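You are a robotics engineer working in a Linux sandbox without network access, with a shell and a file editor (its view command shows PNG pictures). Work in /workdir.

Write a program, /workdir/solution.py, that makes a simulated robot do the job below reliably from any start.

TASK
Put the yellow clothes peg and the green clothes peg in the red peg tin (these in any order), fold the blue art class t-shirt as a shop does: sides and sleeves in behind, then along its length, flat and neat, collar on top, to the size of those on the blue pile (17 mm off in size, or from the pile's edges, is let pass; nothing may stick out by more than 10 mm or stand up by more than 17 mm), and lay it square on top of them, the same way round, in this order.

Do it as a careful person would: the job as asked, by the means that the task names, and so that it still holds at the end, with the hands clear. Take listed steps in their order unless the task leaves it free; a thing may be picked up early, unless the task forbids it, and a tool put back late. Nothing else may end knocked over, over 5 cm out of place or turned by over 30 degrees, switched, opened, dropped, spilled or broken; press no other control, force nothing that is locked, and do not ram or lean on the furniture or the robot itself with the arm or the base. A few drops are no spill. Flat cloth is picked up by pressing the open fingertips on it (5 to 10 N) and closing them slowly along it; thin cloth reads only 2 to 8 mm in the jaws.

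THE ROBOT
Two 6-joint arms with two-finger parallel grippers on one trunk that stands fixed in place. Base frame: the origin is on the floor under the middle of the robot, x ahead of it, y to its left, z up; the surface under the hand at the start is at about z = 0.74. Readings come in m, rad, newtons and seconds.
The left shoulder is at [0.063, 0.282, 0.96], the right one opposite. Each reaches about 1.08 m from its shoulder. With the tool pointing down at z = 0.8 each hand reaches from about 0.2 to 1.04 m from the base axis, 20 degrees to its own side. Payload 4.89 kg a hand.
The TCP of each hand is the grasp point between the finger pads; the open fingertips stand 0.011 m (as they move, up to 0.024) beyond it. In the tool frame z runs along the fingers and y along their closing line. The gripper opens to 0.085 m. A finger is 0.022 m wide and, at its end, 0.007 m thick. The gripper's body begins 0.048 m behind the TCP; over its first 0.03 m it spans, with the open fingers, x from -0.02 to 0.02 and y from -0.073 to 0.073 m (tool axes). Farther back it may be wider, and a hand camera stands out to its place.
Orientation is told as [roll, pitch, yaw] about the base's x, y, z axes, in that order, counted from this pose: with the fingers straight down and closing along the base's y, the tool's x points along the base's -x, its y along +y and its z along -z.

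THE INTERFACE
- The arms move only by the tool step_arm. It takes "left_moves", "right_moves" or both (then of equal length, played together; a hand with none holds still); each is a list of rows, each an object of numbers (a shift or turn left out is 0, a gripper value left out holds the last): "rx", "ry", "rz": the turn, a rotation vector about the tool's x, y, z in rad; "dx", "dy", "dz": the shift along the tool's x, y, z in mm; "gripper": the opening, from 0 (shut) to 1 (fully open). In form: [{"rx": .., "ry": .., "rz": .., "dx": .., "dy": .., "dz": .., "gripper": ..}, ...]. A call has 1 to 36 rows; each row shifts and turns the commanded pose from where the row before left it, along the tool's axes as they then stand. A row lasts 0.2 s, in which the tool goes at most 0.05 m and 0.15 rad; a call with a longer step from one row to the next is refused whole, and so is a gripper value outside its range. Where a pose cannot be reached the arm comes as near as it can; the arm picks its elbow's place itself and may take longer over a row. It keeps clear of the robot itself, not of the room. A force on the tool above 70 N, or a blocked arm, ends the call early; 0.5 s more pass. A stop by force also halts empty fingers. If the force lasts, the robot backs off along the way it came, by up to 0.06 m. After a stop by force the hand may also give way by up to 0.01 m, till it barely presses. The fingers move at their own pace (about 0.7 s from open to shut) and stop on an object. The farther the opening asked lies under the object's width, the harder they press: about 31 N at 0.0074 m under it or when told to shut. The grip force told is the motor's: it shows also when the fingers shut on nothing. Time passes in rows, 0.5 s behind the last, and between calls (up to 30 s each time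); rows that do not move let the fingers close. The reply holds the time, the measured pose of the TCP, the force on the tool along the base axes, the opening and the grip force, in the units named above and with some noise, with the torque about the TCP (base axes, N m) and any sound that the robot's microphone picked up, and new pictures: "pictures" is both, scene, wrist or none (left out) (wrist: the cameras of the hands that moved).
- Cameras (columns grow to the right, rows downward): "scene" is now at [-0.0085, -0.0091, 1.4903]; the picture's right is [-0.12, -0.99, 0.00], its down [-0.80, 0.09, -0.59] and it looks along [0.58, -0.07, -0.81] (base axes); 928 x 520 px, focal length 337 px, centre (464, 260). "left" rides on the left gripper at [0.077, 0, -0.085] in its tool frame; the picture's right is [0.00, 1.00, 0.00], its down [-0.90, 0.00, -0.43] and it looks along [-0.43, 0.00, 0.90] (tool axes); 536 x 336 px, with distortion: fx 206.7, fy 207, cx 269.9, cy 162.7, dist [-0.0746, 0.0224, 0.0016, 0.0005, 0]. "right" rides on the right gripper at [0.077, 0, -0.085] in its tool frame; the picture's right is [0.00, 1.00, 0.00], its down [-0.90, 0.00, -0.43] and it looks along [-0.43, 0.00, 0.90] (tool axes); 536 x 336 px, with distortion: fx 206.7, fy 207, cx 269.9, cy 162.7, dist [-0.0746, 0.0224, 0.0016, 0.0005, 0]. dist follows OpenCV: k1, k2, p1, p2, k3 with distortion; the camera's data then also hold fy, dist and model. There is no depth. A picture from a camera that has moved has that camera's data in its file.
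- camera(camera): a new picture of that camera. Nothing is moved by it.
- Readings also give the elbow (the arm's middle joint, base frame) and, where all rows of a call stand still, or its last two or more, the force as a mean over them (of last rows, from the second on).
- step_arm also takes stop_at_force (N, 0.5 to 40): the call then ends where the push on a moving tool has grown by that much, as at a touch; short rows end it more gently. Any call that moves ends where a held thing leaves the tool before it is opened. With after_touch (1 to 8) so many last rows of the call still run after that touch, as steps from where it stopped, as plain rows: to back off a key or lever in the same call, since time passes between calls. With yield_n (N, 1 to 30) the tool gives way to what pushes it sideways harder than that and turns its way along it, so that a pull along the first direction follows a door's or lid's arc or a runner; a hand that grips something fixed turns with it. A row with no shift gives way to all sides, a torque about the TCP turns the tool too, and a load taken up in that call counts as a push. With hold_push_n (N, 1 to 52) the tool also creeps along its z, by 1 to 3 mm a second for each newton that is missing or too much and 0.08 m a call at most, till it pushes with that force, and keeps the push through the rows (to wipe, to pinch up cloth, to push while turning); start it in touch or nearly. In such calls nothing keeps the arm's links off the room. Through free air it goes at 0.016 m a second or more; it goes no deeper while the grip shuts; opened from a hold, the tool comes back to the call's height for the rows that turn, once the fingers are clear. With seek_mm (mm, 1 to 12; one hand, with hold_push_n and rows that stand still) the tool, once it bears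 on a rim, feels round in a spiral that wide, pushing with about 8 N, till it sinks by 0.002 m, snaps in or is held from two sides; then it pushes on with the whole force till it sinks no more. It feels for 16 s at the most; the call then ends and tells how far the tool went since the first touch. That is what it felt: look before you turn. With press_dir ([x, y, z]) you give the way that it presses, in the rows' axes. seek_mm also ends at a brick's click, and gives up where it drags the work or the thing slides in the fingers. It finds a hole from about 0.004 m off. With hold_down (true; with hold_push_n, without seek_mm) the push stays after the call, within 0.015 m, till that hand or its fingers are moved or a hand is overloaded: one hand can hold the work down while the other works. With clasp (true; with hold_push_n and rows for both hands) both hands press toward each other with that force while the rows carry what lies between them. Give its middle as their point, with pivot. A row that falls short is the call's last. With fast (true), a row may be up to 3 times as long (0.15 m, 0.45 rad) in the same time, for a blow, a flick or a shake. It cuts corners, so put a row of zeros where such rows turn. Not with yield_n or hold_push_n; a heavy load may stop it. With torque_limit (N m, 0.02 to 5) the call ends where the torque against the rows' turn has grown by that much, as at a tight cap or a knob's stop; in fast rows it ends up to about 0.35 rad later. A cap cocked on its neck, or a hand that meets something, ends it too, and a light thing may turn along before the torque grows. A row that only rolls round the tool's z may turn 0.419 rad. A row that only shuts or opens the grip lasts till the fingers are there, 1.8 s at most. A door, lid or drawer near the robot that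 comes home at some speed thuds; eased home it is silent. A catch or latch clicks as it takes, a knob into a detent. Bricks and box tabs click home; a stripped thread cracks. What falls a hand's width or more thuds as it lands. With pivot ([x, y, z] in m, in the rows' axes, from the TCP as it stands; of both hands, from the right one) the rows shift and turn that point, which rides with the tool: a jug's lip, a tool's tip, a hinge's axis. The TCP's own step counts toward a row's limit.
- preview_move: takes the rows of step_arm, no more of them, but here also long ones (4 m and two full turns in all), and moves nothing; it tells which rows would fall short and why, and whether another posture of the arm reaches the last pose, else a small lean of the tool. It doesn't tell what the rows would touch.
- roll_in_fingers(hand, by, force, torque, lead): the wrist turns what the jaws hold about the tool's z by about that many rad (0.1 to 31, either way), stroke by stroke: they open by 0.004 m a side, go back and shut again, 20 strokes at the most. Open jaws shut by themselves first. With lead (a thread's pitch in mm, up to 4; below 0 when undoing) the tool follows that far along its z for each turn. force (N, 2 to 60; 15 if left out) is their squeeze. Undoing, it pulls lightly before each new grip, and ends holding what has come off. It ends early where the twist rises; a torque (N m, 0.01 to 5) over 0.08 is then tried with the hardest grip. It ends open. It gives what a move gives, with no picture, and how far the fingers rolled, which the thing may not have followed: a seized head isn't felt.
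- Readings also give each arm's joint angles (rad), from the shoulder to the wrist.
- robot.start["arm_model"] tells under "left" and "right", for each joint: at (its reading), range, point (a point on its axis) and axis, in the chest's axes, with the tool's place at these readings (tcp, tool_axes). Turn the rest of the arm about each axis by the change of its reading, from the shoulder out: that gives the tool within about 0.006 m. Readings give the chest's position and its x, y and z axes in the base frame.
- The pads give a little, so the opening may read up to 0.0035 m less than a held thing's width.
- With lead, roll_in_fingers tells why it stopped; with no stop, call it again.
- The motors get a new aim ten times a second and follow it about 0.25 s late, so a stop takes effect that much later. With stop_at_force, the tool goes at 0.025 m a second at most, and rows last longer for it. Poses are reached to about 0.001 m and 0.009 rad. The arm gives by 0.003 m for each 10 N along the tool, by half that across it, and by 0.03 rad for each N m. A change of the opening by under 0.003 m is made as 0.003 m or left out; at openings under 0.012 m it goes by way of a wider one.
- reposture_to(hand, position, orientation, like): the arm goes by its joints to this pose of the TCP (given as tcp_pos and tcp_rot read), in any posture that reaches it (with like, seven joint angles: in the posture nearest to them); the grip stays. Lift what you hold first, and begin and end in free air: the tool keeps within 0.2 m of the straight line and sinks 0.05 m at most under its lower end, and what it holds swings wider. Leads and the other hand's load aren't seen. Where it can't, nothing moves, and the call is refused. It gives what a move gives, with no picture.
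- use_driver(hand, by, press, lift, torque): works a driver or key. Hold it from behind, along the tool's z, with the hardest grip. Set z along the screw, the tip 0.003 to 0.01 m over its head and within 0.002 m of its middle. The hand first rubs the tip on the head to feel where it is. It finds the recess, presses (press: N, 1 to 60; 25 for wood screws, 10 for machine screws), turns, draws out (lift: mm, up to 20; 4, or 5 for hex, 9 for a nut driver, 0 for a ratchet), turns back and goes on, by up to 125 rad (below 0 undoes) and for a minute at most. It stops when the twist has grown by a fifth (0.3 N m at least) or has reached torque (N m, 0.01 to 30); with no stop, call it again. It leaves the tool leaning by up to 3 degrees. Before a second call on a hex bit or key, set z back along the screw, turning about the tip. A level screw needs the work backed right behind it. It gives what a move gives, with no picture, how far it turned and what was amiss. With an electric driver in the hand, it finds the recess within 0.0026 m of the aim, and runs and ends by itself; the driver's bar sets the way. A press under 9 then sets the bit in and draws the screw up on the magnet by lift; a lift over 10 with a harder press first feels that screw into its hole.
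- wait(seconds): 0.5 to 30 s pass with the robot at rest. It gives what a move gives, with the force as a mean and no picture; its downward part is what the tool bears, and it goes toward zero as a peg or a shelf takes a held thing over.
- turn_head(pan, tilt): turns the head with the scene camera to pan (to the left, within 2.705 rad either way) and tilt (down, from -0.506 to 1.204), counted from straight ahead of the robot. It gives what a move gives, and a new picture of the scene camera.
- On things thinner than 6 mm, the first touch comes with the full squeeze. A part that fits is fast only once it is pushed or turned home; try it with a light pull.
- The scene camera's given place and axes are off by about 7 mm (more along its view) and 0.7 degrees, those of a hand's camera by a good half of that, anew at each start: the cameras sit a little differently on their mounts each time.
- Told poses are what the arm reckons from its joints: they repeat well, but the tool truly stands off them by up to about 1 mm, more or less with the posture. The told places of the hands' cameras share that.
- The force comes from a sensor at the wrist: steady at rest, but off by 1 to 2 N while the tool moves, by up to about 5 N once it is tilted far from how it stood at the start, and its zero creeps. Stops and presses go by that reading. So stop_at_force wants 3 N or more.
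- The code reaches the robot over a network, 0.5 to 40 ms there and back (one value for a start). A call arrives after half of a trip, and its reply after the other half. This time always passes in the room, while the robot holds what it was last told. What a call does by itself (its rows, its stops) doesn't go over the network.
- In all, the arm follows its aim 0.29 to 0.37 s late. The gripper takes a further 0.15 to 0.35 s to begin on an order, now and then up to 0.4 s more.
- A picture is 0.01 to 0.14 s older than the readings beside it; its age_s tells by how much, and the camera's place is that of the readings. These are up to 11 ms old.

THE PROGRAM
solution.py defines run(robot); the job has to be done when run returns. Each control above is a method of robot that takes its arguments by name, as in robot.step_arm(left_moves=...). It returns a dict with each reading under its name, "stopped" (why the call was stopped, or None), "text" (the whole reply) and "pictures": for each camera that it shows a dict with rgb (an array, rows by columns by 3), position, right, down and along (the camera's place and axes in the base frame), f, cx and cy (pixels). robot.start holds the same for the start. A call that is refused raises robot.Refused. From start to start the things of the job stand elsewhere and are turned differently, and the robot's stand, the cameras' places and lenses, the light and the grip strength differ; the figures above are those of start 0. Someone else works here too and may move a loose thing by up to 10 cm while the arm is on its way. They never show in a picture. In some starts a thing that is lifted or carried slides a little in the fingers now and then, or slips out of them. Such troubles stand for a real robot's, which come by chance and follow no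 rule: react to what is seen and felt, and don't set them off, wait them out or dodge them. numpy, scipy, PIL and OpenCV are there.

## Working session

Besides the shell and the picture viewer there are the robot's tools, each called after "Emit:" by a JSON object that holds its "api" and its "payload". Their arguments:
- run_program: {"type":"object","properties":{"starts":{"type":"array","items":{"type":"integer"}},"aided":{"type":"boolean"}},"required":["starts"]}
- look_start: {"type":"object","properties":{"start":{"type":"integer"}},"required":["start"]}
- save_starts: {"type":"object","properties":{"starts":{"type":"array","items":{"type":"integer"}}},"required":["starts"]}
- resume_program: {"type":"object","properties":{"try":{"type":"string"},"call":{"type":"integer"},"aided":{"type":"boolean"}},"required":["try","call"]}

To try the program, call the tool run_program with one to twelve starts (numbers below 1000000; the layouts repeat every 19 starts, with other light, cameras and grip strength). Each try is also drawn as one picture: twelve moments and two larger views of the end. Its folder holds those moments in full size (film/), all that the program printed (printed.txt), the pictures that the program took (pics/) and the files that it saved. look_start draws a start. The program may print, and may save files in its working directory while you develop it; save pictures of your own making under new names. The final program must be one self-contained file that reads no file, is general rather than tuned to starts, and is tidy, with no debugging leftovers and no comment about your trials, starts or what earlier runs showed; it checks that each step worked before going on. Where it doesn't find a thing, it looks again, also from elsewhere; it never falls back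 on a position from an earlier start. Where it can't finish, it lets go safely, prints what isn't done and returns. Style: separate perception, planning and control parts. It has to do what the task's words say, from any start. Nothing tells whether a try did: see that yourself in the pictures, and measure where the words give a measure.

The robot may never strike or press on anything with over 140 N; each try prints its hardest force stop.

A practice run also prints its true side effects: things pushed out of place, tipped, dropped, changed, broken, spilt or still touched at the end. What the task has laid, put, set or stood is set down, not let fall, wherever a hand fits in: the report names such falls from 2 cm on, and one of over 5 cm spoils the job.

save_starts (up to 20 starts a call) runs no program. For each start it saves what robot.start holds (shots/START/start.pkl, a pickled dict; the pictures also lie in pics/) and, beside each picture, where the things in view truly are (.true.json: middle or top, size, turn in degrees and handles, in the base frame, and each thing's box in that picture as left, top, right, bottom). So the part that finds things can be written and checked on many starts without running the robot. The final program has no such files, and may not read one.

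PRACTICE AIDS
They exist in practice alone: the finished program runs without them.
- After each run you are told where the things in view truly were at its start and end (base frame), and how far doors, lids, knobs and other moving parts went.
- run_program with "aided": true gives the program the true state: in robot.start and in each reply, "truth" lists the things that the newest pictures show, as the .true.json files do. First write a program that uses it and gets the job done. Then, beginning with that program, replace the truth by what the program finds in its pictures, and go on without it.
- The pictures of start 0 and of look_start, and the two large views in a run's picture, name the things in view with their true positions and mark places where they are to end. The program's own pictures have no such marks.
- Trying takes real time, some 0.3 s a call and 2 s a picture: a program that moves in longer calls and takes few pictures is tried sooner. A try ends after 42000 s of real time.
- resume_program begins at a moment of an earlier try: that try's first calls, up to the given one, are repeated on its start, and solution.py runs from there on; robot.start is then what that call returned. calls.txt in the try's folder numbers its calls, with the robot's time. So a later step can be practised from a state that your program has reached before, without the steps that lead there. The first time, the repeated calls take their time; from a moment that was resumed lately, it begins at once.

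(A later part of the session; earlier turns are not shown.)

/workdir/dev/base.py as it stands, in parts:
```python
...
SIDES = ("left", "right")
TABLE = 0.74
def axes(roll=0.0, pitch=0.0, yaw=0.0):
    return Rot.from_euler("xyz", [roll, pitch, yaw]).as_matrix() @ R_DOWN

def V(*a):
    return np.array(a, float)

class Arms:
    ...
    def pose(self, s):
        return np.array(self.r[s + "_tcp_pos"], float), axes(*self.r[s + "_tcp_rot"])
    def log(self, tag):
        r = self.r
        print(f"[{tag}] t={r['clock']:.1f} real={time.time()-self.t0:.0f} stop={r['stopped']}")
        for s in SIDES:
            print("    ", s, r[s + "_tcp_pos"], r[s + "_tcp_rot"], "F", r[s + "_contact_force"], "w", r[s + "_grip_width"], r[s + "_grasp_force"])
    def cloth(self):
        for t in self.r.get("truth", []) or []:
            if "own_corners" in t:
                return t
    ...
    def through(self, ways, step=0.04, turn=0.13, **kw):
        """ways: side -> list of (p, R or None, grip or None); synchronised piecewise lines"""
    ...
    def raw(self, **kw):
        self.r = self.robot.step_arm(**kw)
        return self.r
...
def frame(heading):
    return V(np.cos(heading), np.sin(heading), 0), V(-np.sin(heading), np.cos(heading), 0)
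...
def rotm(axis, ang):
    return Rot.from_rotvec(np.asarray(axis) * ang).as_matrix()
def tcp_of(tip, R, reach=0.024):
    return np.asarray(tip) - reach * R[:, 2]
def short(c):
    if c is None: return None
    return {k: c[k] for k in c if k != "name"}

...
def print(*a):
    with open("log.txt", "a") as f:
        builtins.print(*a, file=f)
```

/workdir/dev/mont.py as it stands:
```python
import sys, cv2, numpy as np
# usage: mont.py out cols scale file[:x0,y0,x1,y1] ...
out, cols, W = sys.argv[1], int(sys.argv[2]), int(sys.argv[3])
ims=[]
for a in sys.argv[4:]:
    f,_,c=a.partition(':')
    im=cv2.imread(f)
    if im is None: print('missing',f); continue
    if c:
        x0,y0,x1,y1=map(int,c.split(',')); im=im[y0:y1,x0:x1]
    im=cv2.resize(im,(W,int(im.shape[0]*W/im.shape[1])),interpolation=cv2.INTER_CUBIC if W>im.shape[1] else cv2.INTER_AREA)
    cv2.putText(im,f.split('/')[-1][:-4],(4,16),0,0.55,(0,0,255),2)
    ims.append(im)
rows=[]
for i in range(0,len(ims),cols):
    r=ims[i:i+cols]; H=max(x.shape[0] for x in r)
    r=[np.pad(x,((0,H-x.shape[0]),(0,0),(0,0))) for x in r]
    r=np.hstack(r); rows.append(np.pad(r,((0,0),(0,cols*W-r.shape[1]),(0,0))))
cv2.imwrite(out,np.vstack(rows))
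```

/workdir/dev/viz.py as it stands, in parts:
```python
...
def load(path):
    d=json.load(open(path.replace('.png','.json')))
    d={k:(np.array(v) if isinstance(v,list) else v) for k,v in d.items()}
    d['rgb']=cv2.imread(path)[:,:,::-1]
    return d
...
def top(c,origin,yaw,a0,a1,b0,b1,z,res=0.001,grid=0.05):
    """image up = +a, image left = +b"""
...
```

Emit:
{"api": "run_program", "payload": {"starts": [5], "aided": true}}

```text
start 5: the program ran to its end; ended at 31 s after 11 calls; force stops 0; side effects: none; picture: runs/004_start5/film.png
truly, at the start (base frame, m): yellow clothes peg middle [0.629, 0.566, 0.748], turned -178.0 degrees; peg tin top [0.81, -0.245, 0.744], turned -90.0 degrees; green clothes peg middle [0.861, 0.486, 0.748], turned 175.0 degrees; blue art class t-shirt middle [0.756, 0.175, 0.742], its own corners (two of the hem, then the upper outer ends) [[0.505, 0.309, 0.742], [0.549, -0.021, 0.742], [0.903, -0.06, 0.743], [0.836, 0.44, 0.743]], the middle of its top edge [0.957, 0.202, 0.742], 100% lying open; folded blue t-shirt middle [0.58, -0.187, 0.771], turned -97.0 degrees; folded blue t-shirt middle [0.59, -0.191, 0.75], turned -100.0 degrees
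truly, at the end (base frame, m): yellow clothes peg middle [0.629, 0.566, 0.748], turned -178.0 degrees; peg tin top [0.81, -0.245, 0.744], turned -90.0 degrees; green clothes peg middle [0.861, 0.486, 0.748], turned 175.0 degrees; blue art class t-shirt middle [0.685, 0.223, 0.748], its own corners (two of the hem, then the upper outer ends) [[0.585, 0.011, 0.742], [0.617, 0.003, 0.742], [0.691, 0.344, 0.743], [0.75, 0.314, 0.745]], the middle of its top edge [0.758, 0.407, 0.742], 50% lying open; folded blue t-shirt middle [0.58, -0.187, 0.771], turned -97.0 degrees; folded blue t-shirt middle [0.59, -0.191, 0.75], turned -100.0 degrees
```

```bash
cd /workdir; R=runs/004_start5; ls $R; grep -v -e joint -e elbow -e chest -e head -e '^left_' -e '^right_' $R/log.txt | cut -c1-330; grep 'would meet' runs/003_start5/printed.txt | cut -c1-400; ls $R/pics | grep png | tr '\n' ' '
```

```text
calls.txt
film
film.png
log.txt
pics
printed.txt
solution.py
{'name': 'blue art class t-shirt', 'centre': [0.756, 0.175, 0.742], 'corners': [[0.505, 0.309, 0.742], [0.549, -0.021, 0.742], [0.903, -0.06, 0.743], [0.836, 0.44, 0.743]], 'top_z': 0.748, 'own_corners': [[0.505, 0.309, 0.742], [0.549, -0.021, 0.742], [0.903, -0.06, 0.743], [0.836, 0.44, 0.743]], 'lies_open': 1.0, 'neck': [0.957
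   err {'left': [-8.5, 6.2, 141.9], 'right': [-0.3, 0.1, 137.5]}
clock: 3.2
left hand out of reach, approached as far as the arm can: row 12 (row 12: the arm would meet the other arm; short by 0.011 m and 0.0 rad)
[over] t=3.2 real=3 stop=None
     left [0.9002, 0.2975, 0.9179] [0.002, -0.002, 0.129] F [0.2, 0.2, 0.1] w 0.036 0.1
     right [0.5358, 0.2412, 0.9135] [0.0, 0.004, 0.134] F [-0.1, 0.1, 0.2] w 0.0356 0.0
   err {'left': [0.4, -0.6, 0.5], 'right': [0.1, 0.1, 1.3]}
[push] t=10.2 real=22 stop=None
     left [0.9092, 0.2907, 0.7651] [0.0, -0.003, 0.138] F [-0.6, 0.2, 5.8] w 0.036 0.3
     right [0.536, 0.2413, 0.7657] [0.002, -0.007, 0.136] F [-0.3, -0.9, 5.7] w 0.0356 1.0
[pinch] t=13.0 real=58 stop=None
     left [0.9094, 0.291, 0.7663] [-0.003, -0.002, 0.136] F [-0.7, -0.1, 6.1] w 0.0036 31.6
     right [0.5367, 0.2417, 0.7665] [0.002, -0.002, 0.134] F [-0.6, -0.8, 8.0] w 0.0036 41.7
{'centre': [0.757, 0.182, 0.743], 'corners': [[0.507, 0.293, 0.742], [0.548, -0.007, 0.742], [0.904, -0.045, 0.742], [0.846, 0.424, 0.742]], 'top_z': 0.762, 'own_corners': [[0.507, 0.293, 0.742], [0.548, -0.007, 0.742], [0.904, -0.045, 0.742], [0.846, 0.424, 0.742]], 'lies_open': 0.98, 'neck': [0.955, 0.218, 0.742]}
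   err {'left': [-8.2, 63.8, -158.6], 'right': [-7.7, 46.6, -131.0]}
clock: 15.6
left hand out of reach, approached as far as the arm can: row 9 (row 9: the arm would meet the other arm; short by 0.031 m and 0.0 rad)
[lift] t=15.6 real=122 stop=None
     left [0.9206, 0.2065, 0.9654] [0.005, 0.002, 0.136] F [-0.2, 0.1, -0.5] w 0.0036 31.5
     right [0.5485, 0.139, 0.993] [0.002, 0.0, 0.134] F [0.8, 0.4, -0.8] w 0.0036 41.7
{'centre': [0.754, 0.153, 0.851], 'corners': [[0.528, 0.066, 0.742], [0.875, 0.018, 0.743], [0.969, 0.208, 0.917], [0.524, 0.145, 0.926]], 'top_z': 0.982, 'own_corners': [[0.523, 0.142, 0.914], [0.528, 0.066, 0.742], [0.884, 0.027, 0.742], [0.852, 0.223, 0.808]], 'lies_open': 0.34, 'neck': [0.952, 0.2, 0.864]}
   err {'left': [263.2, -206.3, -138.2], 'right': [23.5, 71.5, -104.5]}
clock: 16.7
[turned] t=16.7 real=148 stop=None
     left [0.9163, 0.2035, 0.9858] [-0.002, -0.005, 0.154] F [-0.6, -0.3, 0.0] w 0.0036 31.0
     right [0.5481, 0.128, 1.0195] [0.0, 0.0, 0.162] F [0.4, 0.4, -0.6] w 0.0036 41.9
{'centre': [0.748, 0.154, 0.87], 'corners': [[0.514, 0.118, 0.76], [0.857, 0.033, 0.742], [0.965, 0.205, 0.937], [0.515, 0.132, 0.768]], 'top_z': 1.009, 'own_corners': [[0.521, 0.132, 0.942], [0.514, 0.123, 0.749], [0.866, 0.041, 0.741], [0.847, 0.219, 0.829]], 'lies_open': 0.25, 'neck': [0.948, 0.195, 0.884]}
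   err {'left': [0.1, 0.2, -0.3], 'right': [-0.2, -0.8, -0.8]}
[flap2] t=22.2 real=220 stop=None
     left [0.86, 0.3348, 0.9287] [0.0, 0.0, 1.22] F [-0.4, -0.1, 0.1] w 0.0036 30.8
     right [0.7311, -0.0195, 0.9282] [-0.005, 0.005, 1.218] F [-0.7, 0.7, 0.5] w 0.0032 42.0
{'centre': [0.777, 0.189, 0.812], 'corners': [[0.632, -0.002, 0.752], [0.728, -0.04, 0.905], [0.879, 0.381, 0.882], [0.691, 0.352, 0.749]], 'top_z': 0.919, 'own_corners': [[0.709, -0.035, 0.851], [0.637, -0.004, 0.742], [0.705, 0.338, 0.741], [0.81, 0.292, 0.77]], 'lies_open': 0.38, 'neck': [0.867, 0.371, 0.828]}
   err {'left': [-0.8, 0.4, 0.9], 'right': [-0.1, 0.5, 0.8]}
[over2] t=24.9 real=254 stop=None
     left [0.7365, 0.3796, 0.8343] [-0.696, -0.002, 1.223] F [0.8, -1.6, -0.3] w 0.0036 31.0
     right [0.6086, 0.0264, 0.8342] [-0.698, -0.002, 1.227] F [-0.2, -0.3, 3.6] w 0.0032 41.6
{'centre': [0.723, 0.209, 0.763], 'corners': [[0.608, 0.005, 0.793], [0.727, -0.034, 0.742], [0.858, 0.376, 0.747], [0.779, 0.418, 0.798]], 'top_z': 0.828, 'own_corners': [[0.616, 0.0, 0.759], [0.637, -0.004, 0.742], [0.705, 0.338, 0.741], [0.773, 0.306, 0.745]], 'lies_open': 0.38, 'neck': [0.792, 0.397, 0.748]}
   err {'left': [0.1, 0.3, -0.4], 'right': [-0.1, -0.2, -0.4]}
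[laid] t=27.0 real=281 stop=None
     left [0.657, 0.4088, 0.7684] [-0.851, 0.002, 1.217] F [1.2, -2.1, -0.2] w 0.0036 31.3
     right [0.5282, 0.055, 0.7684] [-0.85, -0.003, 1.218] F [0.3, 0.0, 4.0] w 0.0032 41.7
{'centre': [0.685, 0.223, 0.748], 'corners': [[0.533, 0.031, 0.759], [0.695, -0.023, 0.742], [0.827, 0.388, 0.749], [0.682, 0.434, 0.757]], 'top_z': 0.764, 'own_corners': [[0.585, 0.01, 0.742], [0.617, 0.003, 0.742], [0.691, 0.344, 0.743], [0.75, 0.314, 0.745]], 'lies_open': 0.5, 'neck': [0.759, 0.409, 0.742]}
   err {'left': [0.7, -0.3, -0.0], 'right': [0.4, 0.3, -0.1]}
[opened] t=28.5 real=293 stop=None
     left [0.6538, 0.4095, 0.7738] [-0.852, 0.002, 1.225] F [1.0, -1.7, -0.8] w 0.0184 0.1
     right [0.5249, 0.0568, 0.7737] [-0.852, 0.004, 1.227] F [0.1, 0.1, 3.9] w 0.0184 0.0
   err {'left': [-0.6, -0.3, 0.9], 'right': [-0.8, -0.4, 0.8]}
[away] t=31.4 real=300 stop=None
     left [0.6432, 0.413, 1.0149] [0.002, -0.004, 1.218] F [-0.2, 0.2, 0.1] w 0.0184 0.0
     right [0.5144, 0.0595, 1.0148] [0.005, -0.003, 1.22] F [-0.1, 0.3, -1.0] w 0.0184 0.1
{'centre': [0.685, 0.223, 0.748], 'corners': [[0.529, 0.036, 0.757], [0.695, -0.023, 0.742], [0.826, 0.388, 0.749], [0.671, 0.427, 0.749]], 'top_z': 0.763, 'own_corners': [[0.585, 0.011, 0.742], [0.617, 0.003, 0.742], [0.691, 0.344, 0.743], [0.75, 0.314, 0.745]], 'lies_open': 0.5, 'neck': [0.758, 0.407, 0.742]}
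left hand out of reach, approached as far as the arm can: row 11 (row 11: the arm would meet the other arm; short by 0.007 m and 0.0 rad)
left hand out of reach, approached as far as the arm can: row 1 (row 1: the arm would meet the other arm; short by 0.024 m and 0.0 rad)
right hand out of reach, approached as far as the arm can: row 1 (row 1: the arm would meet the other arm; short by 0.024 m and 0.0 rad)
left hand out of reach, approached as far as the arm can: row 2 (row 2: the arm would meet the other arm; short by 0.006 m and 0.0 rad)
000_left.png 000_right.png 000_scene.png 001_left.png 001_right.png 005_left.png 005_right.png 006_left.png 006_right.png 006_scene.png 007_left.png 007_right.png 007_scene.png 008_left.png 008_right.png 008_scene.png 009_left.png 009_right.png 009_scene.png 010_left.png 010_right.png 010_scene.png 011_left.png 011_right.png 012_left.png 012_right.png 012_scene.png 
```

```bash
cd /workdir; P=runs/004_start5/pics; python3 dev/mont.py view/a.png 3 536 $P/006_scene.png:220,60,620,320 $P/008_scene.png:220,100,620,360 $P/008_right.png $P/009_scene.png:220,100,620,360 $P/009_right.png $P/010_right.png $P/011_left.png $P/012_scene.png:280,170,520,320 $P/012_right.png
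```

```text
(no output)
```

View /workdir/view/a.png

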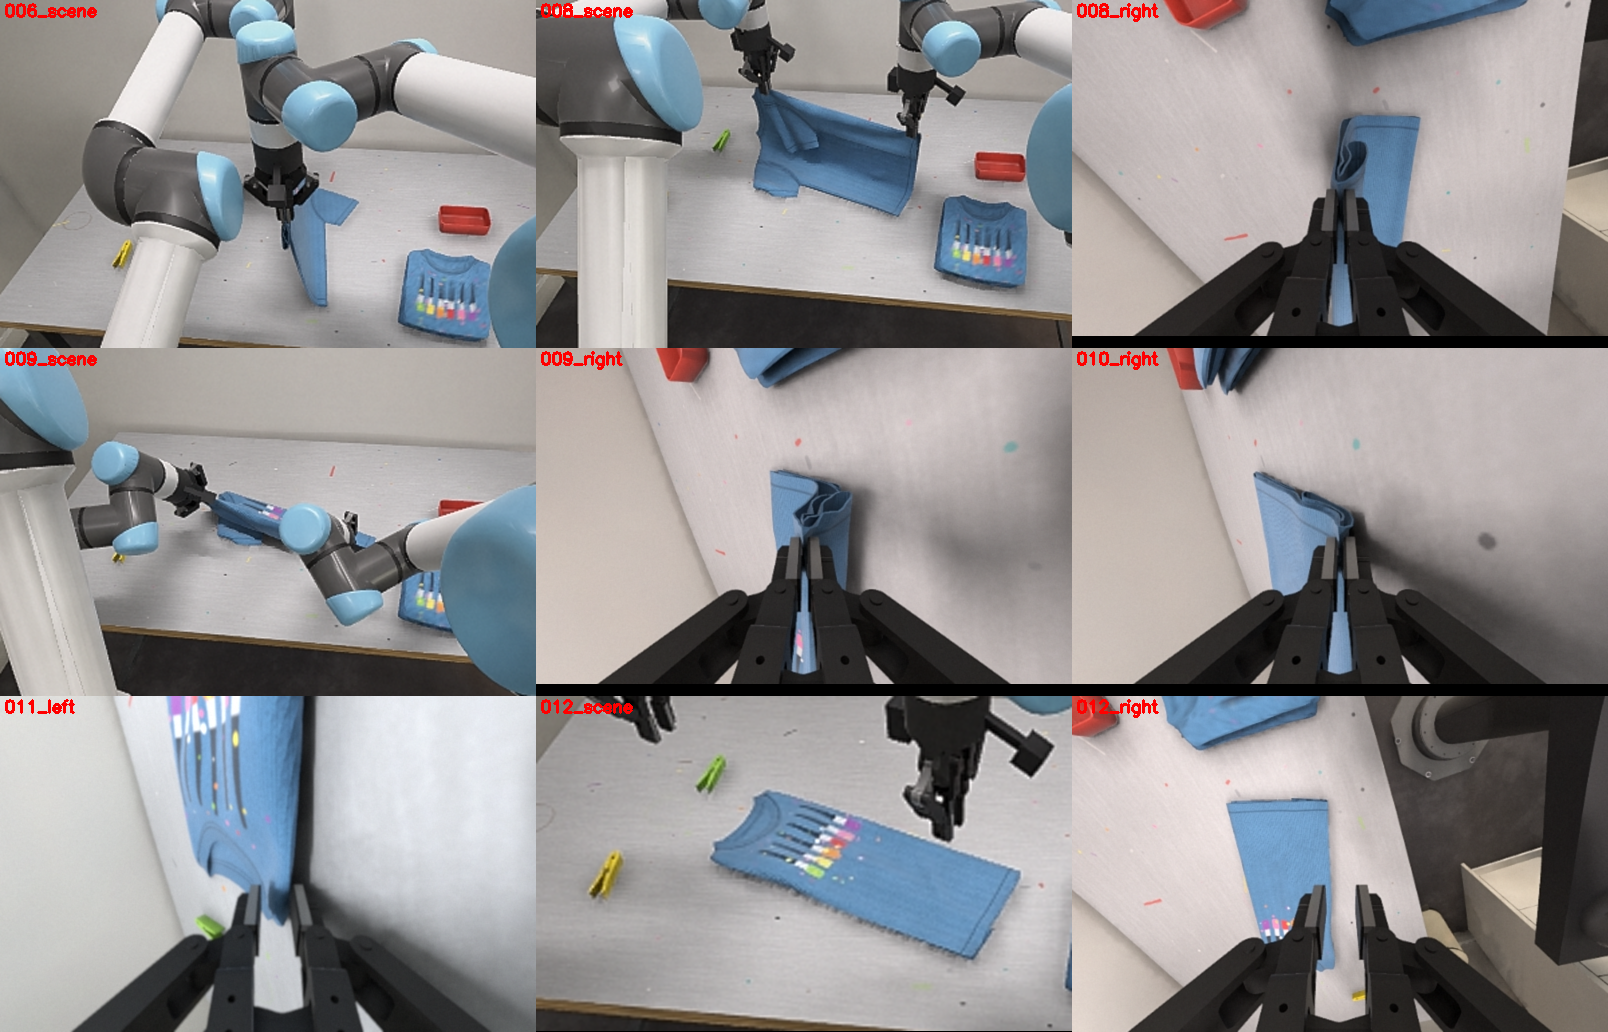

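```bash
cd /workdir; python3 - <<'E'
import sys; sys.path.insert(0,'dev')
from viz import *
P='runs/004_start5/pics/'
o=(0.68,0.20); h=np.radians(70)
ims=[top(load(P+f'012_{c}.png'),o,h,-0.26,0.28,-0.15,0.15,0.746,0.00075) for c in ('scene','left','right')]
im=cv2.imread(P+'012_left.png'); im=cv2.resize(im,(536,336)); 
im2=cv2.resize(cv2.imread(P+'010_right.png')[80:248,140:408],(536,336),interpolation=cv2.INTER_CUBIC)
side=np.vstack([im,im2]); side=np.pad(side,((0,ims[0].shape[0]-side.shape[0]),(0,0),(0,0)))
cv2.imwrite('view/a.png',np.hstack(ims+[side]))
E
```

```text
(no output)
```

View /workdir/view/a.png

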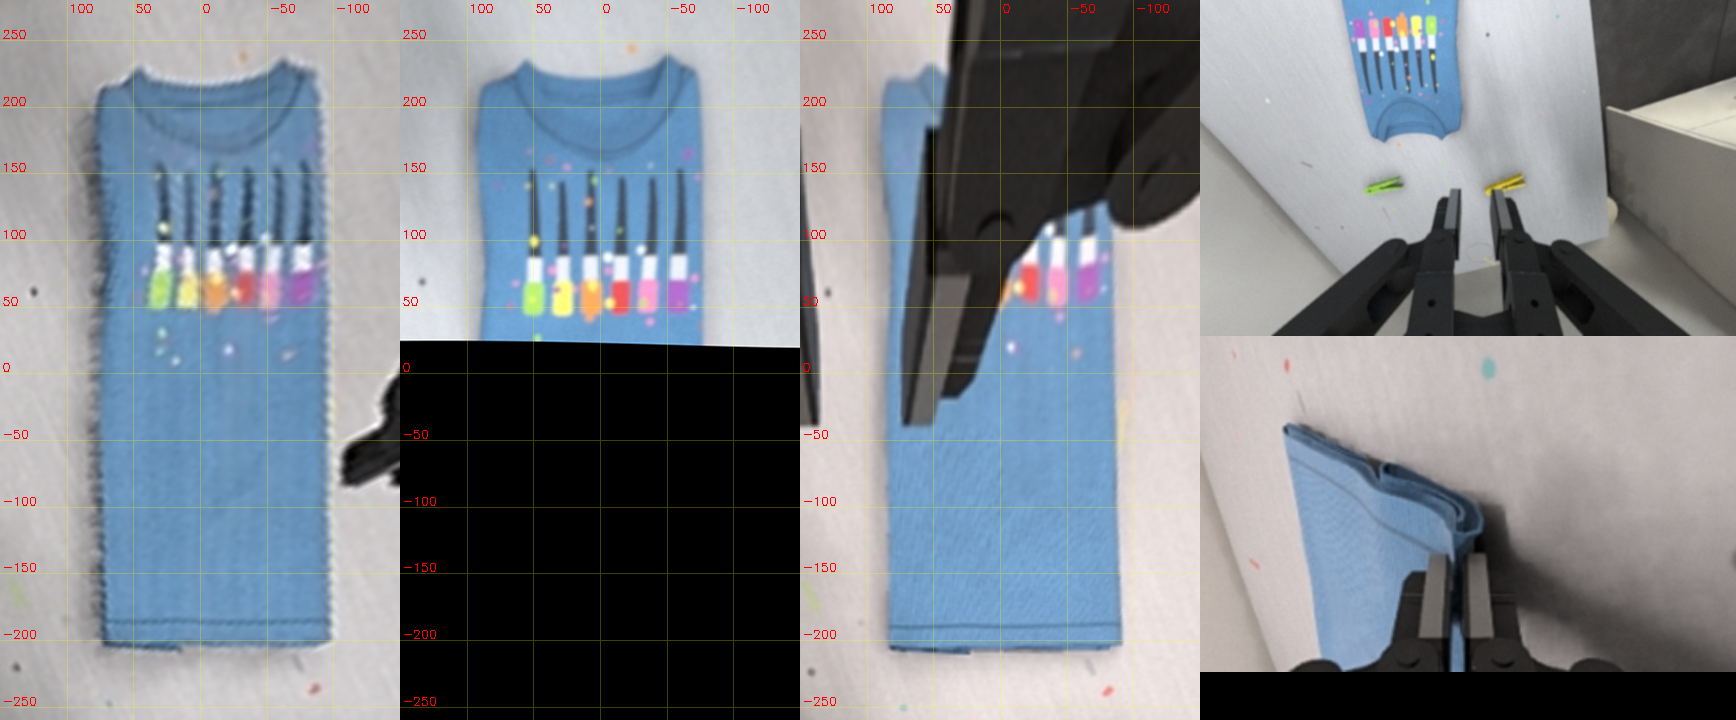

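```bash
cd /workdir; cat > dev/kin.py <<'E'

# ---- arm model
def arm_links(side, p, R):
    """capsules (a, b, r), reach margin, wrist roll"""
    sg = 1.0 if side == "left" else -1.0
    B = V(0.06, 0.42 * sg, 0.96)
    n = R[:, 2]
    W = p - 0.242 * n
    rho = np.hypot(*(W - B)[:2])
    th = np.arctan2(W[1] - B[1], W[0] - B[0]) + sg * np.arcsin(min(1.0, 0.134 / rho))
    er, el = frame(th)
    a = np.cross(n, el); sn = np.linalg.norm(a); a /= sn
    K = W - 0.1 * a
    r, z = (K - B) @ er, K[2] - B[2]
    d = np.hypot(r, z)
    margin = 0.817 - d
    dd = min(d, 0.8169)
    up = np.arctan2(z, r) + np.arccos(np.clip((0.425**2 + dd**2 - 0.392**2) / (2 * 0.425 * dd), -1, 1))
    E = B + 0.425 * (np.cos(up) * er + np.sin(up) * Z)
    inn = -sg * el
    K0 = K - 0.134 * inn
    roll = np.arctan2(-R[:, 1] @ a, -R[:, 0] @ a)
    x, y = R[:, 0], R[:, 1]
    caps = [(B + 0.04 * inn, B + 0.158 * inn, 0.06), (B + 0.138 * inn, E + 0.138 * inn, 0.05), (E + 0.027 * inn, E + 0.147 * inn, 0.055),
            (E + 0.007 * inn, K0 + 0.007 * inn, 0.038), (K0 - 0.013 * inn, K, 0.04), (K - 0.01 * a, W + 0.01 * a, 0.04),
            (W - 0.02 * n, p - 0.09 * n, 0.042), (p - 0.065 * n - 0.045 * y, p - 0.065 * n + 0.045 * y, 0.022), (p - 0.05 * n, p + 0.012 * n, 0.014),
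            (p - 0.09 * n + 0.03 * x, p - 0.09 * n + 0.08 * x, 0.02)]
    return caps, margin, roll, sn

def seg_dist(A, Bc):
    p1 = np.array([c[0] for c in A])[:, None]; d1 = np.array([c[1] - c[0] for c in A])[:, None]
    p2 = np.array([c[0] for c in Bc])[None]; d2 = np.array([c[1] - c[0] for c in Bc])[None]
    r = p1 - p2
    a = (d1 * d1).sum(-1); e = (d2 * d2).sum(-1); f = (d2 * r).sum(-1); c = (d1 * r).sum(-1); b = (d1 * d2).sum(-1)
    s = np.clip((b * f - c * e) / np.maximum(a * e - b * b, 1e-12), 0, 1)
    t = np.clip((b * s + f) / e, 0, 1)
    s = np.clip((b * t - c) / a, 0, 1)
    D = np.linalg.norm(r + s[..., None] * d1 - t[..., None] * d2, axis=-1)
    return D - np.array([c[2] for c in A])[:, None] - np.array([c[2] for c in Bc])[None]

def check(pose):
    L = arm_links("left", *pose["left"][:2]); Rr = arm_links("right", *pose["right"][:2])
    D = seg_dist(L[0], Rr[0])
    ij = np.unravel_index(D.argmin(), D.shape)
    low = [min(min(c[0][2], c[1][2]) - c[2] for k, c in enumerate(X[0]) if k not in (7, 8)) - TABLE for X in (L, Rr)]
    return dict(gap=round(D.min(), 3), pair=tuple(int(i) for i in ij), reach=(round(L[1], 3), round(Rr[1], 3)), roll=(round(np.degrees(L[2])), round(np.degrees(Rr[2]))), sing=(round(L[3], 2), round(Rr[3], 2)), low=np.round(low, 3).tolist())
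E
cat > /tmp/t.py <<'E'
exec(open('dev/base.py').read().split('import builtins')[0]); exec(open('dev/kin.py').read())
np.set_printoptions(precision=3,suppress=True,legacy='1.25')
def pp(l,ly,r,ry): print(check(dict(left=(V(*l),axes(0,0,ly)),right=(V(*r),axes(0,0,ry)))))
pp((0.6034,0.2986,1.0211),0,(0.7226,-0.3134,0.9754),0)
print(arm_links('left',V(0.6034,0.2986,1.0211),axes())[0][3])
pp((0.9206,0.2065,0.9654),.136,(0.5485,0.139,0.993),.134)
pp((0.9002,0.2975,0.9179),.129,(0.5358,0.2412,0.9135),.134)
pp((0.9163,0.2035,0.9858),.154,(0.5481,0.128,1.0195),.162)
pp((0.9092,0.2907,0.7651),.154,(0.536,0.2413,0.7657),.162)
E
python3 /tmp/t.py
```

```text
{'gap': 0.404, 'pair': (0, 0), 'reach': (0.282, 0.203), 'roll': (-1, 2), 'sing': (1.0, 1.0), 'low': [0.16, 0.16]}
(array([0.126, 0.415, 1.38 ]), array([0.5  , 0.423, 1.263]), 0.038)
{'gap': 0.043, 'pair': (2, 9), 'reach': (0.002, 0.129), 'roll': (13, -31), 'sing': (1.0, 1.0), 'low': [0.16, 0.16]}
{'gap': 0.028, 'pair': (2, 5), 'reach': (0.052, 0.087), 'roll': (7, -37), 'sing': (1.0, 1.0), 'low': [0.16, 0.16]}
{'gap': 0.041, 'pair': (2, 7), 'reach': (-0.001, 0.126), 'roll': (14, -29), 'sing': (1.0, 1.0), 'low': [0.16, 0.16]}
{'gap': 0.058, 'pair': (2, 6), 'reach': (0.067, 0.112), 'roll': (9, -36), 'sing': (1.0, 1.0), 'low': [0.073, 0.074]}
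```

```bash
cd /workdir; cat > dev/layouts.py <<'E'
import json
def layouts():
    out=[]
    for s in range(19):
        things={}
        for c in ['scene','left','right']:
            for th in json.load(open(f'shots/{s}/pics/000_{c}.true.json'))['things']:
                things[(th['name'],tuple(th.get('centre',th.get('top'))))]=th
        d={}
        for th in things.values():
            if 'own_corners' in th:
                oc=np.array(th['own_corners']); d['hem']=(oc[0]+oc[1])/2; d['hem'][2]=0.74; d['h0']=np.arctan2(*(np.array(th['neck'])-d['hem'])[[1,0]])
            elif th['name'].startswith('folded') and th['centre'][2]>0.76:
                d['pile']=V(*th['centre'][:2],0.782); d['hp']=np.radians(th['yaw']+90)
            elif th['name']=='peg tin': d['tin']=V(*th['top'])
            elif 'peg' in th['name'] and 'clothes' in th['name']: d[th['name'].split()[0]]=(V(*th['centre']),np.radians(th['yaw']))
        out.append(d)
    return out
E
cat > /tmp/t.py <<'E'
exec(open('dev/base.py').read().split('import builtins')[0]); exec(open('dev/kin.py').read()); exec(open('dev/layouts.py').read())
np.set_printoptions(precision=3,suppress=True,legacy='1.25')
rad=np.radians
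def hand(tip,line,lean,roll,flip=False):
    """line: heading of the ridge; lean>0: fingers point along +line; roll>0: fingers point to the right of line"""
    u,v=frame(line)
    R=rotm(u,-roll)@rotm(v,-lean)@axes(0,0,line+(np.pi if flip else 0))
    return tcp_of(tip,R),R
for i,d in enumerate(layouts()):
    u,v=frame(d['hp']); res=[]
    for lean,roll in ((0,45),(15,45),(25,0),(25,30),(25,45),(35,30),(35,45)):
        ps=dict(left=hand(d['pile']+0.13*u+0.065*v+0.235*Z,d['hp']+np.pi/2,-rad(lean),rad(roll),True), right=hand(d['pile']+0.13*u-0.065*v+0.235*Z,d['hp']+np.pi/2,rad(10),rad(roll)))
        c=check(ps); res.append((c['reach'][0],c['gap']))
    print(i,d['pile'][:2],d.get('tin',V(0,0))[:2],res)
print()
for i,d in enumerate(layouts()):
    u,v=frame(d['h0']); res=[]
    for lean,lr in ((0,0),(15,0),(25,0),(25,-20)):
      for z in (0,0.08):
        ps=dict(left=hand(d['hem']+0.398*u+0.095*v+z*Z,d['h0'],rad(lean),0), right=hand(d['hem']+0.022*u+0.095*v+z*Z,d['h0'],rad(lr),0))
        c=check(ps); res.append((c['reach'][0],c['gap']))
    print(i,d['hem'][:2],res)
E
python3 /tmp/t.py
```

```text
0 [ 0.494 -0.389] [ 0.71  -0.445] [(0.053, 0.064), (0.109, 0.095), (0.057, 0.109), (0.119, 0.109), (0.141, 0.109), (0.15, 0.111), (0.168, 0.111)]
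1 [ 0.584 -0.368] [ 0.81  -0.445] [(0.027, 0.066), (0.069, 0.095), (-0.035, 0.109), (0.057, 0.109), (0.09, 0.109), (0.076, 0.111), (0.105, 0.111)]
2 [ 0.611 -0.296] [ 0.81  -0.345] [(0.069, 0.066), (0.12, 0.095), (0.045, 0.109), (0.121, 0.109), (0.148, 0.109), (0.147, 0.111), (0.171, 0.111)]
3 [ 0.627 -0.307] [ 0.86  -0.295] [(0.05, 0.066), (0.09, 0.095), (-0.021, 0.109), (0.075, 0.109), (0.11, 0.109), (0.093, 0.111), (0.124, 0.111)]
4 [ 0.622 -0.405] [ 0.86  -0.395] [(-0.024, 0.066), (0.019, 0.095), (-0.079, 0.109), (0.009, 0.109), (0.041, 0.109), (0.03, 0.111), (0.057, 0.111)]
5 [ 0.58  -0.187] [ 0.81  -0.245] [(0.168, 0.066), (0.202, 0.095), (0.066, 0.109), (0.176, 0.109), (0.218, 0.109), (0.191, 0.111), (0.227, 0.111)]
6 [ 0.579 -0.262] [ 0.81  -0.245] [(0.115, 0.066), (0.164, 0.095), (0.078, 0.109), (0.16, 0.109), (0.191, 0.109), (0.186, 0.111), (0.212, 0.111)]
7 [ 0.676 -0.256] [ 0.91  -0.345] [(0.055, 0.066), (0.089, 0.095), (-0.039, 0.109), (0.067, 0.109), (0.106, 0.109), (0.081, 0.111), (0.114, 0.111)]
8 [ 0.691 -0.342] [ 0.91  -0.395] [(-0.015, 0.066), (0.037, 0.095), (-0.024, 0.109), (0.043, 0.109), (0.067, 0.109), (0.071, 0.111), (0.09, 0.111)]
9 [ 0.68 -0.21] [ 0.91  -0.295] [(0.088, 0.066), (0.132, 0.095), (0.03, 0.109), (0.122, 0.109), (0.155, 0.109), (0.143, 0.111), (0.172, 0.111)]
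10 [ 0.586 -0.313] [ 0.81  -0.395] [(0.071, 0.066), (0.121, 0.095), (0.042, 0.109), (0.12, 0.109), (0.148, 0.109), (0.146, 0.111), (0.17, 0.111)]
11 [ 0.582 -0.332] [ 0.81  -0.345] [(0.056, 0.066), (0.097, 0.095), (-0.015, 0.109), (0.082, 0.109), (0.117, 0.109), (0.1, 0.111), (0.131, 0.111)]
12 [ 0.497 -0.233] [ 0.71  -0.295] [(0.182, 0.066), (0.22, 0.095), (0.092, 0.109), (0.199, 0.109), (0.239, 0.109), (0.215, 0.111), (0.251, 0.111)]
13 [ 0.618 -0.23 ] [ 0.86  -0.245] [(0.115, 0.066), (0.159, 0.095), (0.055, 0.109), (0.148, 0.109), (0.182, 0.109), (0.169, 0.111), (0.199, 0.111)]
14 [ 0.54  -0.374] [ 0.76  -0.395] [(0.046, 0.066), (0.096, 0.095), (0.02, 0.109), (0.096, 0.109), (0.124, 0.109), (0.122, 0.111), (0.146, 0.111)]
15 [ 0.549 -0.477] [ 0.76  -0.445] [(-0.046, 0.066), (0.002, 0.095), (-0.076, 0.109), (0.001, 0.109), (0.028, 0.109), (0.025, 0.111), (0.048, 0.111)]
16 [ 0.643 -0.368] [ 0.86  -0.345] [(-0.007, 0.066), (0.048, 0.095), (-0.001, 0.109), (0.059, 0.109), (0.08, 0.109), (0.088, 0.111), (0.106, 0.111)]
17 [ 0.658 -0.315] [ 0.86  -0.345] [(0.026, 0.066), (0.071, 0.095), (-0.023, 0.109), (0.063, 0.109), (0.095, 0.109), (0.085, 0.111), (0.112, 0.111)]
18 [ 0.641 -0.238] [ 0.86  -0.245] [(0.086, 0.066), (0.112, 0.095), (-0.039, 0.109), (0.078, 0.109), (0.122, 0.109), (0.087, 0.111), (0.124, 0.111)]

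0 [ 0.376 -0.064] [(0.144, 0.148), (0.134, 0.125), (0.201, 0.128), (0.194, 0.128), (0.232, 0.096), (0.229, 0.096), (0.232, 0.016), (0.229, 0.016)]
1 [ 0.476 -0.064] [(0.053, 0.101), (0.044, 0.089), (0.111, 0.126), (0.105, 0.126), (0.143, 0.094), (0.14, 0.094), (0.143, 0.014), (0.14, 0.014)]
2 [0.503 0.015] [(0.063, 0.085), (0.054, 0.069), (0.124, 0.122), (0.118, 0.114), (0.157, 0.089), (0.155, 0.089), (0.157, 0.01), (0.155, 0.01)]
3 [0.553 0.079] [(0.019, 0.038), (0.01, 0.028), (0.082, 0.097), (0.077, 0.081), (0.118, 0.085), (0.115, 0.085), (0.118, 0.005), (0.115, 0.005)]
4 [ 0.526 -0.013] [(0.024, 0.069), (0.015, 0.065), (0.084, 0.117), (0.079, 0.111), (0.118, 0.09), (0.116, 0.09), (0.118, 0.01), (0.116, 0.01)]
5 [0.527 0.144] [(0.068, 0.059), (0.059, 0.037), (0.132, 0.103), (0.126, 0.09), (0.168, 0.083), (0.166, 0.083), (0.168, 0.004), (0.166, 0.004)]
6 [0.531 0.133] [(0.057, 0.052), (0.048, 0.033), (0.122, 0.101), (0.116, 0.086), (0.157, 0.083), (0.155, 0.083), (0.157, 0.004), (0.155, 0.004)]
7 [0.568 0.014] [(0.003, 0.062), (-0.005, 0.064), (0.064, 0.111), (0.059, 0.102), (0.098, 0.089), (0.096, 0.089), (0.098, 0.009), (0.096, 0.009)]
8 [ 0.576 -0.013] [(-0.024, 0.078), (-0.032, 0.087), (0.037, 0.104), (0.032, 0.097), (0.071, 0.089), (0.069, 0.089), (0.071, 0.009), (0.069, 0.009)]
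9 [0.621 0.104] [(-0.052, 0.042), (-0.06, 0.056), (0.013, 0.047), (0.008, 0.049), (0.049, 0.073), (0.047, 0.068), (0.049, 0.004), (0.047, 0.004)]
10 [ 0.476 -0.013] [(0.071, 0.094), (0.062, 0.076), (0.132, 0.123), (0.125, 0.119), (0.165, 0.09), (0.162, 0.09), (0.165, 0.011), (0.162, 0.011)]
11 [0.476 0.037] [(0.088, 0.089), (0.078, 0.067), (0.15, 0.121), (0.143, 0.111), (0.184, 0.087), (0.181, 0.087), (0.184, 0.008), (0.181, 0.008)]
12 [0.346 0.087] [(0.227, 0.105), (0.216, 0.087), (0.29, 0.116), (0.282, 0.106), (0.324, 0.086), (0.321, 0.086), (0.324, 0.007), (0.321, 0.007)]
13 [0.536 0.137] [(0.043, 0.04), (0.034, 0.017), (0.109, 0.089), (0.103, 0.075), (0.145, 0.078), (0.143, 0.073), (0.145, 0.004), (0.143, 0.004)]
14 [ 0.483 -0.024] [(0.061, 0.091), (0.052, 0.076), (0.121, 0.124), (0.115, 0.119), (0.154, 0.091), (0.151, 0.091), (0.154, 0.011), (0.151, 0.011)]
15 [ 0.425 -0.064] [(0.099, 0.125), (0.089, 0.106), (0.156, 0.127), (0.15, 0.127), (0.188, 0.095), (0.185, 0.095), (0.188, 0.015), (0.185, 0.015)]
16 [0.526 0.037] [(0.039, 0.062), (0.03, 0.05), (0.101, 0.111), (0.096, 0.101), (0.136, 0.087), (0.133, 0.087), (0.136, 0.007), (0.133, 0.007)]
17 [0.562 0.025] [(-0.004, 0.05), (-0.013, 0.057), (0.058, 0.1), (0.053, 0.089), (0.093, 0.087), (0.09, 0.087), (0.093, 0.007), (0.09, 0.007)]
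18 [0.526 0.136] [(0.062, 0.055), (0.053, 0.033), (0.127, 0.1), (0.121, 0.087), (0.163, 0.083), (0.161, 0.082), (0.163, 0.004), (0.161, 0.004)]
```

```bash
cd /workdir; cat >> dev/kin.py <<'E'

rad = np.radians
def hand(tip, line, lean, roll, flip=False, g=None):
    """line: heading of the ridge; lean>0: fingers point along +line; roll>0: fingers point to the right of line; tip = lowest corner's height"""
    u, v = frame(line)
    R = rotm(u, -roll) @ rotm(v, -lean) @ axes(0, 0, line + (np.pi if flip else 0))
    up = rotm(u, -roll) @ Z
    return tcp_of(tip + 0.011 * abs(np.sin(lean)) * up, R), R, g
E
cat > dev/e3.py <<'E'
def run(robot):
    A = Arms(robot)
    LEAN = dict(left=-rad(25), right=rad(10)); BB=0.058; OPEN=0.040
    def pose(mid, h, s, z, roll=0.0, g=None):
        u,v = frame(h)
        return {k:hand(mid+s*u+z*Z+(BB if k=="left" else -BB)*v, h+np.pi/2, LEAN[k], rad(roll), k=="left", g) for k in SIDES}
    def thr(ps, tag, **kw):
        print("   model", [check(p) for p in (ps[0],ps[-1])])
        A.through({s:[p[s] for p in ps] for s in SIDES}, **kw)
        A.log(tag)
        print("   err", {s: np.round((A.pose(s)[0]-ps[-1][s][0])*1000,1).tolist() for s in SIDES}, short(A.cloth()))
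        if A.r["stopped"] or "short" in A.r["text"]: print([l for l in A.r["text"].split("\n") if "row" in l])
    h1 = rad(70); u1,v1 = frame(h1)
    mid = V(0.68,0.20,TABLE)+0.001*u1-0.003*v1
    thr([pose(mid,h1,0,0.15,g=OPEN), pose(mid,h1,0,0.03)], "over", pictures="both")
    thr([pose(mid,h1,0,0.004)], "near", step=0.008)
    A.raw(left_moves=[{}]*2, right_moves=[{}]*2, hold_push_n=7); A.log("push")
    g=[dict(gripper=OPEN/0.085*(1-i/4)) for i in range(1,5)]
    A.raw(left_moves=g, right_moves=g, hold_push_n=7, pictures="wrist"); A.log("pinch"); print(short(A.cloth()))
    thr([pose(mid,h1,0.02,0.04), pose(mid,h1,0.09,0.12)], "lift1", step=0.025, pictures="both")
    thr([pose(mid,h1,0.15,0.20), pose(mid,h1,0.16,0.29)], "lift2", step=0.025, pictures="both")
    pile = V(0.58,-0.187,0.782); hp=rad(-7); up,vp=frame(hp)
    m0 = mid+0.16*u1+0.29*Z; m1=pile+0.13*up+0.245*Z; n=10
    thr([pose(m0+(m1-m0)*i/n,h1+(hp-h1)*i/n,0,0,45*i/n) for i in range(1,n+1)], "carried", step=0.035, pictures="both")
    thr([pose(pile,hp,0.12,0.205,45), pose(pile,hp,0.06,0.16,45), pose(pile,hp,0.0,0.11,45)], "lay1", step=0.02, pictures="both")
    thr([pose(pile,hp,-0.06,0.05,48), pose(pile,hp,-0.10,0.014,52)], "lay2", step=0.02, pictures="both")
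    thr([pose(pile,hp,-0.103,0.018,52,0.022)]*3, "opened", pictures="wrist")
    thr([pose(pile,hp,-0.14,0.022,52), pose(pile,hp,-0.17,0.10,30), pose(pile,hp,-0.10,0.25,0)], "away", step=0.03, pictures="both")
    A.through(dict(left=[(V(0.6,0.25,1.05),axes(),0.085)], right=[(V(0.52,-0.19,1.02),axes(0,0,hp),0.085)]), pictures="both"); A.log("home"); print(short(A.cloth()))
E
cat dev/base.py dev/kin.py dev/e3.py > solution.py; cat runs/004_start5/calls.txt | tail -3
cat > /tmp/t.py <<'E'
exec(open('dev/base.py').read().split('import builtins')[0]); exec(open('dev/kin.py').read())
np.set_printoptions(precision=3,suppress=True,legacy='1.25')
LEAN = dict(left=-rad(25), right=rad(10)); BB=0.058
def pose(mid, h, s, z, roll=0.0, g=None):
    u,v = frame(h)
    return {k:hand(mid+s*u+z*Z+(BB if k=="left" else -BB)*v, h+np.pi/2, LEAN[k], rad(roll), k=="left", g) for k in SIDES}
h1 = rad(70); u1,v1 = frame(h1); mid = V(0.68,0.20,TABLE)
for s,z in ((0,0.15),(0,0),(0.09,0.12),(0.16,0.29)): print(check(pose(mid,h1,s,z)))
pile = V(0.58,-0.187,0.782); hp=rad(-7); up,vp=frame(hp)
m0 = mid+0.16*u1+0.29*Z; m1=pile+0.13*up+0.245*Z; n=5
for i in range(1,n+1): print(check(pose(m0+(m1-m0)*i/n,h1+(hp-h1)*i/n,0,0,45*i/n)))
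print(check(pose(pile,hp,-0.14,0.022,52)))
E
python3 /tmp/t.py
```

```text
9 27.0 s step_arm
10 28.5 s step_arm
11 31.4 s step_arm
{'gap': 0.095, 'pair': (8, 8), 'reach': (0.416, -0.025), 'roll': (-15, 130), 'sing': (0.99, 0.99), 'low': [0.16, 0.16]}
{'gap': 0.095, 'pair': (8, 8), 'reach': (0.439, -0.001), 'roll': (-15, 130), 'sing': (0.99, 0.99), 'low': [0.054, 0.072]}
{'gap': 0.095, 'pair': (8, 8), 'reach': (0.416, -0.095), 'roll': (-25, 126), 'sing': (0.98, 0.99), 'low': [0.16, 0.16]}
{'gap': 0.095, 'pair': (8, 8), 'reach': (0.326, -0.201), 'roll': (-31, 124), 'sing': (0.97, 0.99), 'low': [0.16, 0.16]}
{'gap': 0.095, 'pair': (8, 8), 'reach': (0.324, -0.059), 'roll': (-38, 116), 'sing': (0.99, 0.97), 'low': [0.16, 0.16]}
{'gap': 0.095, 'pair': (8, 8), 'reach': (0.313, 0.077), 'roll': (-45, 107), 'sing': (1.0, 0.97), 'low': [0.16, 0.16]}
{'gap': 0.095, 'pair': (8, 8), 'reach': (0.293, 0.202), 'roll': (-54, 98), 'sing': (1.0, 0.97), 'low': [0.16, 0.16]}
{'gap': 0.095, 'pair': (8, 8), 'reach': (0.261, 0.309), 'roll': (-64, 91), 'sing': (1.0, 0.98), 'low': [0.16, 0.16]}
{'gap': 0.095, 'pair': (8, 8), 'reach': (0.214, 0.394), 'roll': (-74, 85), 'sing': (0.99, 1.0), 'low': [0.16, 0.16]}
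{'gap': 0.095, 'pair': (8, 8), 'reach': (0.434, 0.665), 'roll': (-68, 78), 'sing': (0.99, 1.0), 'low': [0.084, 0.092]}
```

```bash
cd /workdir; cat > dev/plan.py <<'E'

B1 = 0.095; AS = dict(right=0.020, left=0.395); AM = 0.21; WID = 0.186
LEAN1 = dict(left=rad(25), right=0.0)
LEAN2 = dict(left=-rad(25), right=rad(10)); BB = 0.058
def pose1(mid, h, d, z, roll=0.0, g=None):
    u, v = frame(h)
    return {s: hand(mid + (AS[s] - AM) * u + d * v + z * Z, h, LEAN1[s], rad(roll), False, g) for s in SIDES}
def pose2(mid, h, s, z, roll=0.0, g=None):
    u, v = frame(h)
    return {k: hand(mid + s * u + z * Z + (BB if k == "left" else -BB) * v, h + np.pi / 2, LEAN2[k], rad(roll), k == "left", g) for k in SIDES}
def lift1(hem, h0, centre, h1):
    u, v = frame(h0); u1, v1 = frame(h1)
    m0 = hem + AM * u + B1 * v; m1 = centre - WID / 2 * v1 + 0.19 * v1
    return [pose1(m0 + (m1 - m0) * w, h0 + (h1 - h0) * w, -0.05 * np.sin(np.pi * t), 0.355 * t) for t, w in ((0.12, 0.0), (0.3, 0.2), (0.5, 0.5), (0.7, 0.8), (0.85, 0.95), (1.0, 1.0))]
LAY1 = [[(0.15, 0.322, 0), (0.05, 0.245, 0), (-0.02, 0.182, 0)],
        [(0.03, 0.170, 9), (0.075, 0.125, 25), (0.10, 0.075, 45)],
        [(0.12, 0.052, 52), (0.15, 0.027, 54), (0.172, 0.009, 54)]]
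LIFT2 = [[(0.02, 0.04, 5), (0.08, 0.12, 25)], [(0.13, 0.20, 40), (0.13, 0.28, 45)]]
def lay1(centre, h1, k):
    f2 = centre - WID / 2 * frame(h1)[1]
    return [pose1(f2, h1, *x) for x in LAY1[k]]
def margin(ps):
    m = 9
    for p in ps:
        c = check(p)
        m = min(m, c["gap"] - 0.05, min(c["reach"]), (170 - max(abs(x) for x in c["roll"])) * 0.002)
    return m
def choose(hem, h0, edge_x, pile, hp):
    best = (-9,)
    up, vp = frame(hp)
    for h1 in rad(np.arange(10, 71, 10)):
        u, v = frame(h1)
        cx0 = edge_x + 0.03 + 0.21 * u[0] + 0.11 * u[1]
        cy0 = pile[1] + 0.115 + 0.045 + 0.21 * u[1] + 0.12 * u[0]
        for cx in cx0 + np.array([0, 0.04, 0.08]):
            for cy in cy0 + np.array([0, 0.04, 0.08]):
                c = V(cx, cy, TABLE)
                ps = lift1(hem, h0, c, h1)[1::2] + [lay1(c, h1, k)[-1] for k in range(3)] + [pose2(c, h1, 0, 0)] + [pose2(c, h1, *x[-1]) for x in LIFT2]
                m = min(margin(ps), 0.05) - 0.03 * np.linalg.norm(c - hem - 0.21 * frame(h0)[0]) - 0.005 * abs(h1 - rad(40))
                if m > best[0]: best = (m, c, h1, margin(ps))
    return best
E
cat > /tmp/t.py <<'E'
exec(open('dev/base.py').read().split('import builtins')[0]); exec(open('dev/kin.py').read()); exec(open('dev/layouts.py').read()); exec(open('dev/plan.py').read())
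np.set_printoptions(precision=3,suppress=True,legacy='1.25')
for i,d in enumerate(layouts()):
    b=choose(d['hem'],d['h0'],d['tin'][0]-0.39,d['pile'],d['hp'])
    print(i,d['hem'][:2],b[1],round(np.degrees(b[2])),b[3])
E
time python3 /tmp/t.py
```

```text
0 [ 0.376 -0.064] [ 0.582 -0.002  0.74 ] 40 0.045
1 [ 0.476 -0.064] [0.682 0.059 0.74 ] 40 0.045
2 [0.503 0.015] [0.682 0.091 0.74 ] 40 0.045
3 [0.553 0.079] [0.7   0.095 0.74 ] 60 0.044
4 [ 0.526 -0.013] [0.7   0.077 0.74 ] 60 0.045
5 [0.527 0.144] [0.625 0.211 0.74 ] 70 0.033
6 [0.531 0.133] [0.665 0.136 0.74 ] 70 0.043
7 [0.568 0.014] [0.725 0.142 0.74 ] 70 -0.003
8 [ 0.576 -0.013] [0.725 0.056 0.74 ] 70 0.037
9 [0.621 0.104] [0.787 0.159 0.74 ] 30 -0.003
10 [ 0.476 -0.013] [0.682 0.074 0.74 ] 40 0.045
11 [0.476 0.037] [0.682 0.055 0.74 ] 40 0.045
12 [0.346 0.087] [0.565 0.165 0.74 ] 70 0.045
13 [0.536 0.137] [0.732 0.157 0.74 ] 40 0.035
14 [ 0.483 -0.024] [0.672 0.053 0.74 ] 40 0.045
15 [ 0.425 -0.064] [ 0.632 -0.01   0.74 ] 40 0.045
16 [0.526 0.037] [0.719 0.11  0.74 ] 50 0.045
17 [0.562 0.025] [0.719 0.123 0.74 ] 50 0.045
18 [0.526 0.136] [0.732 0.149 0.74 ] 40 0.03799999999999999
real	0m7.149s
user	0m6.551s
sys	0m0.167s
```

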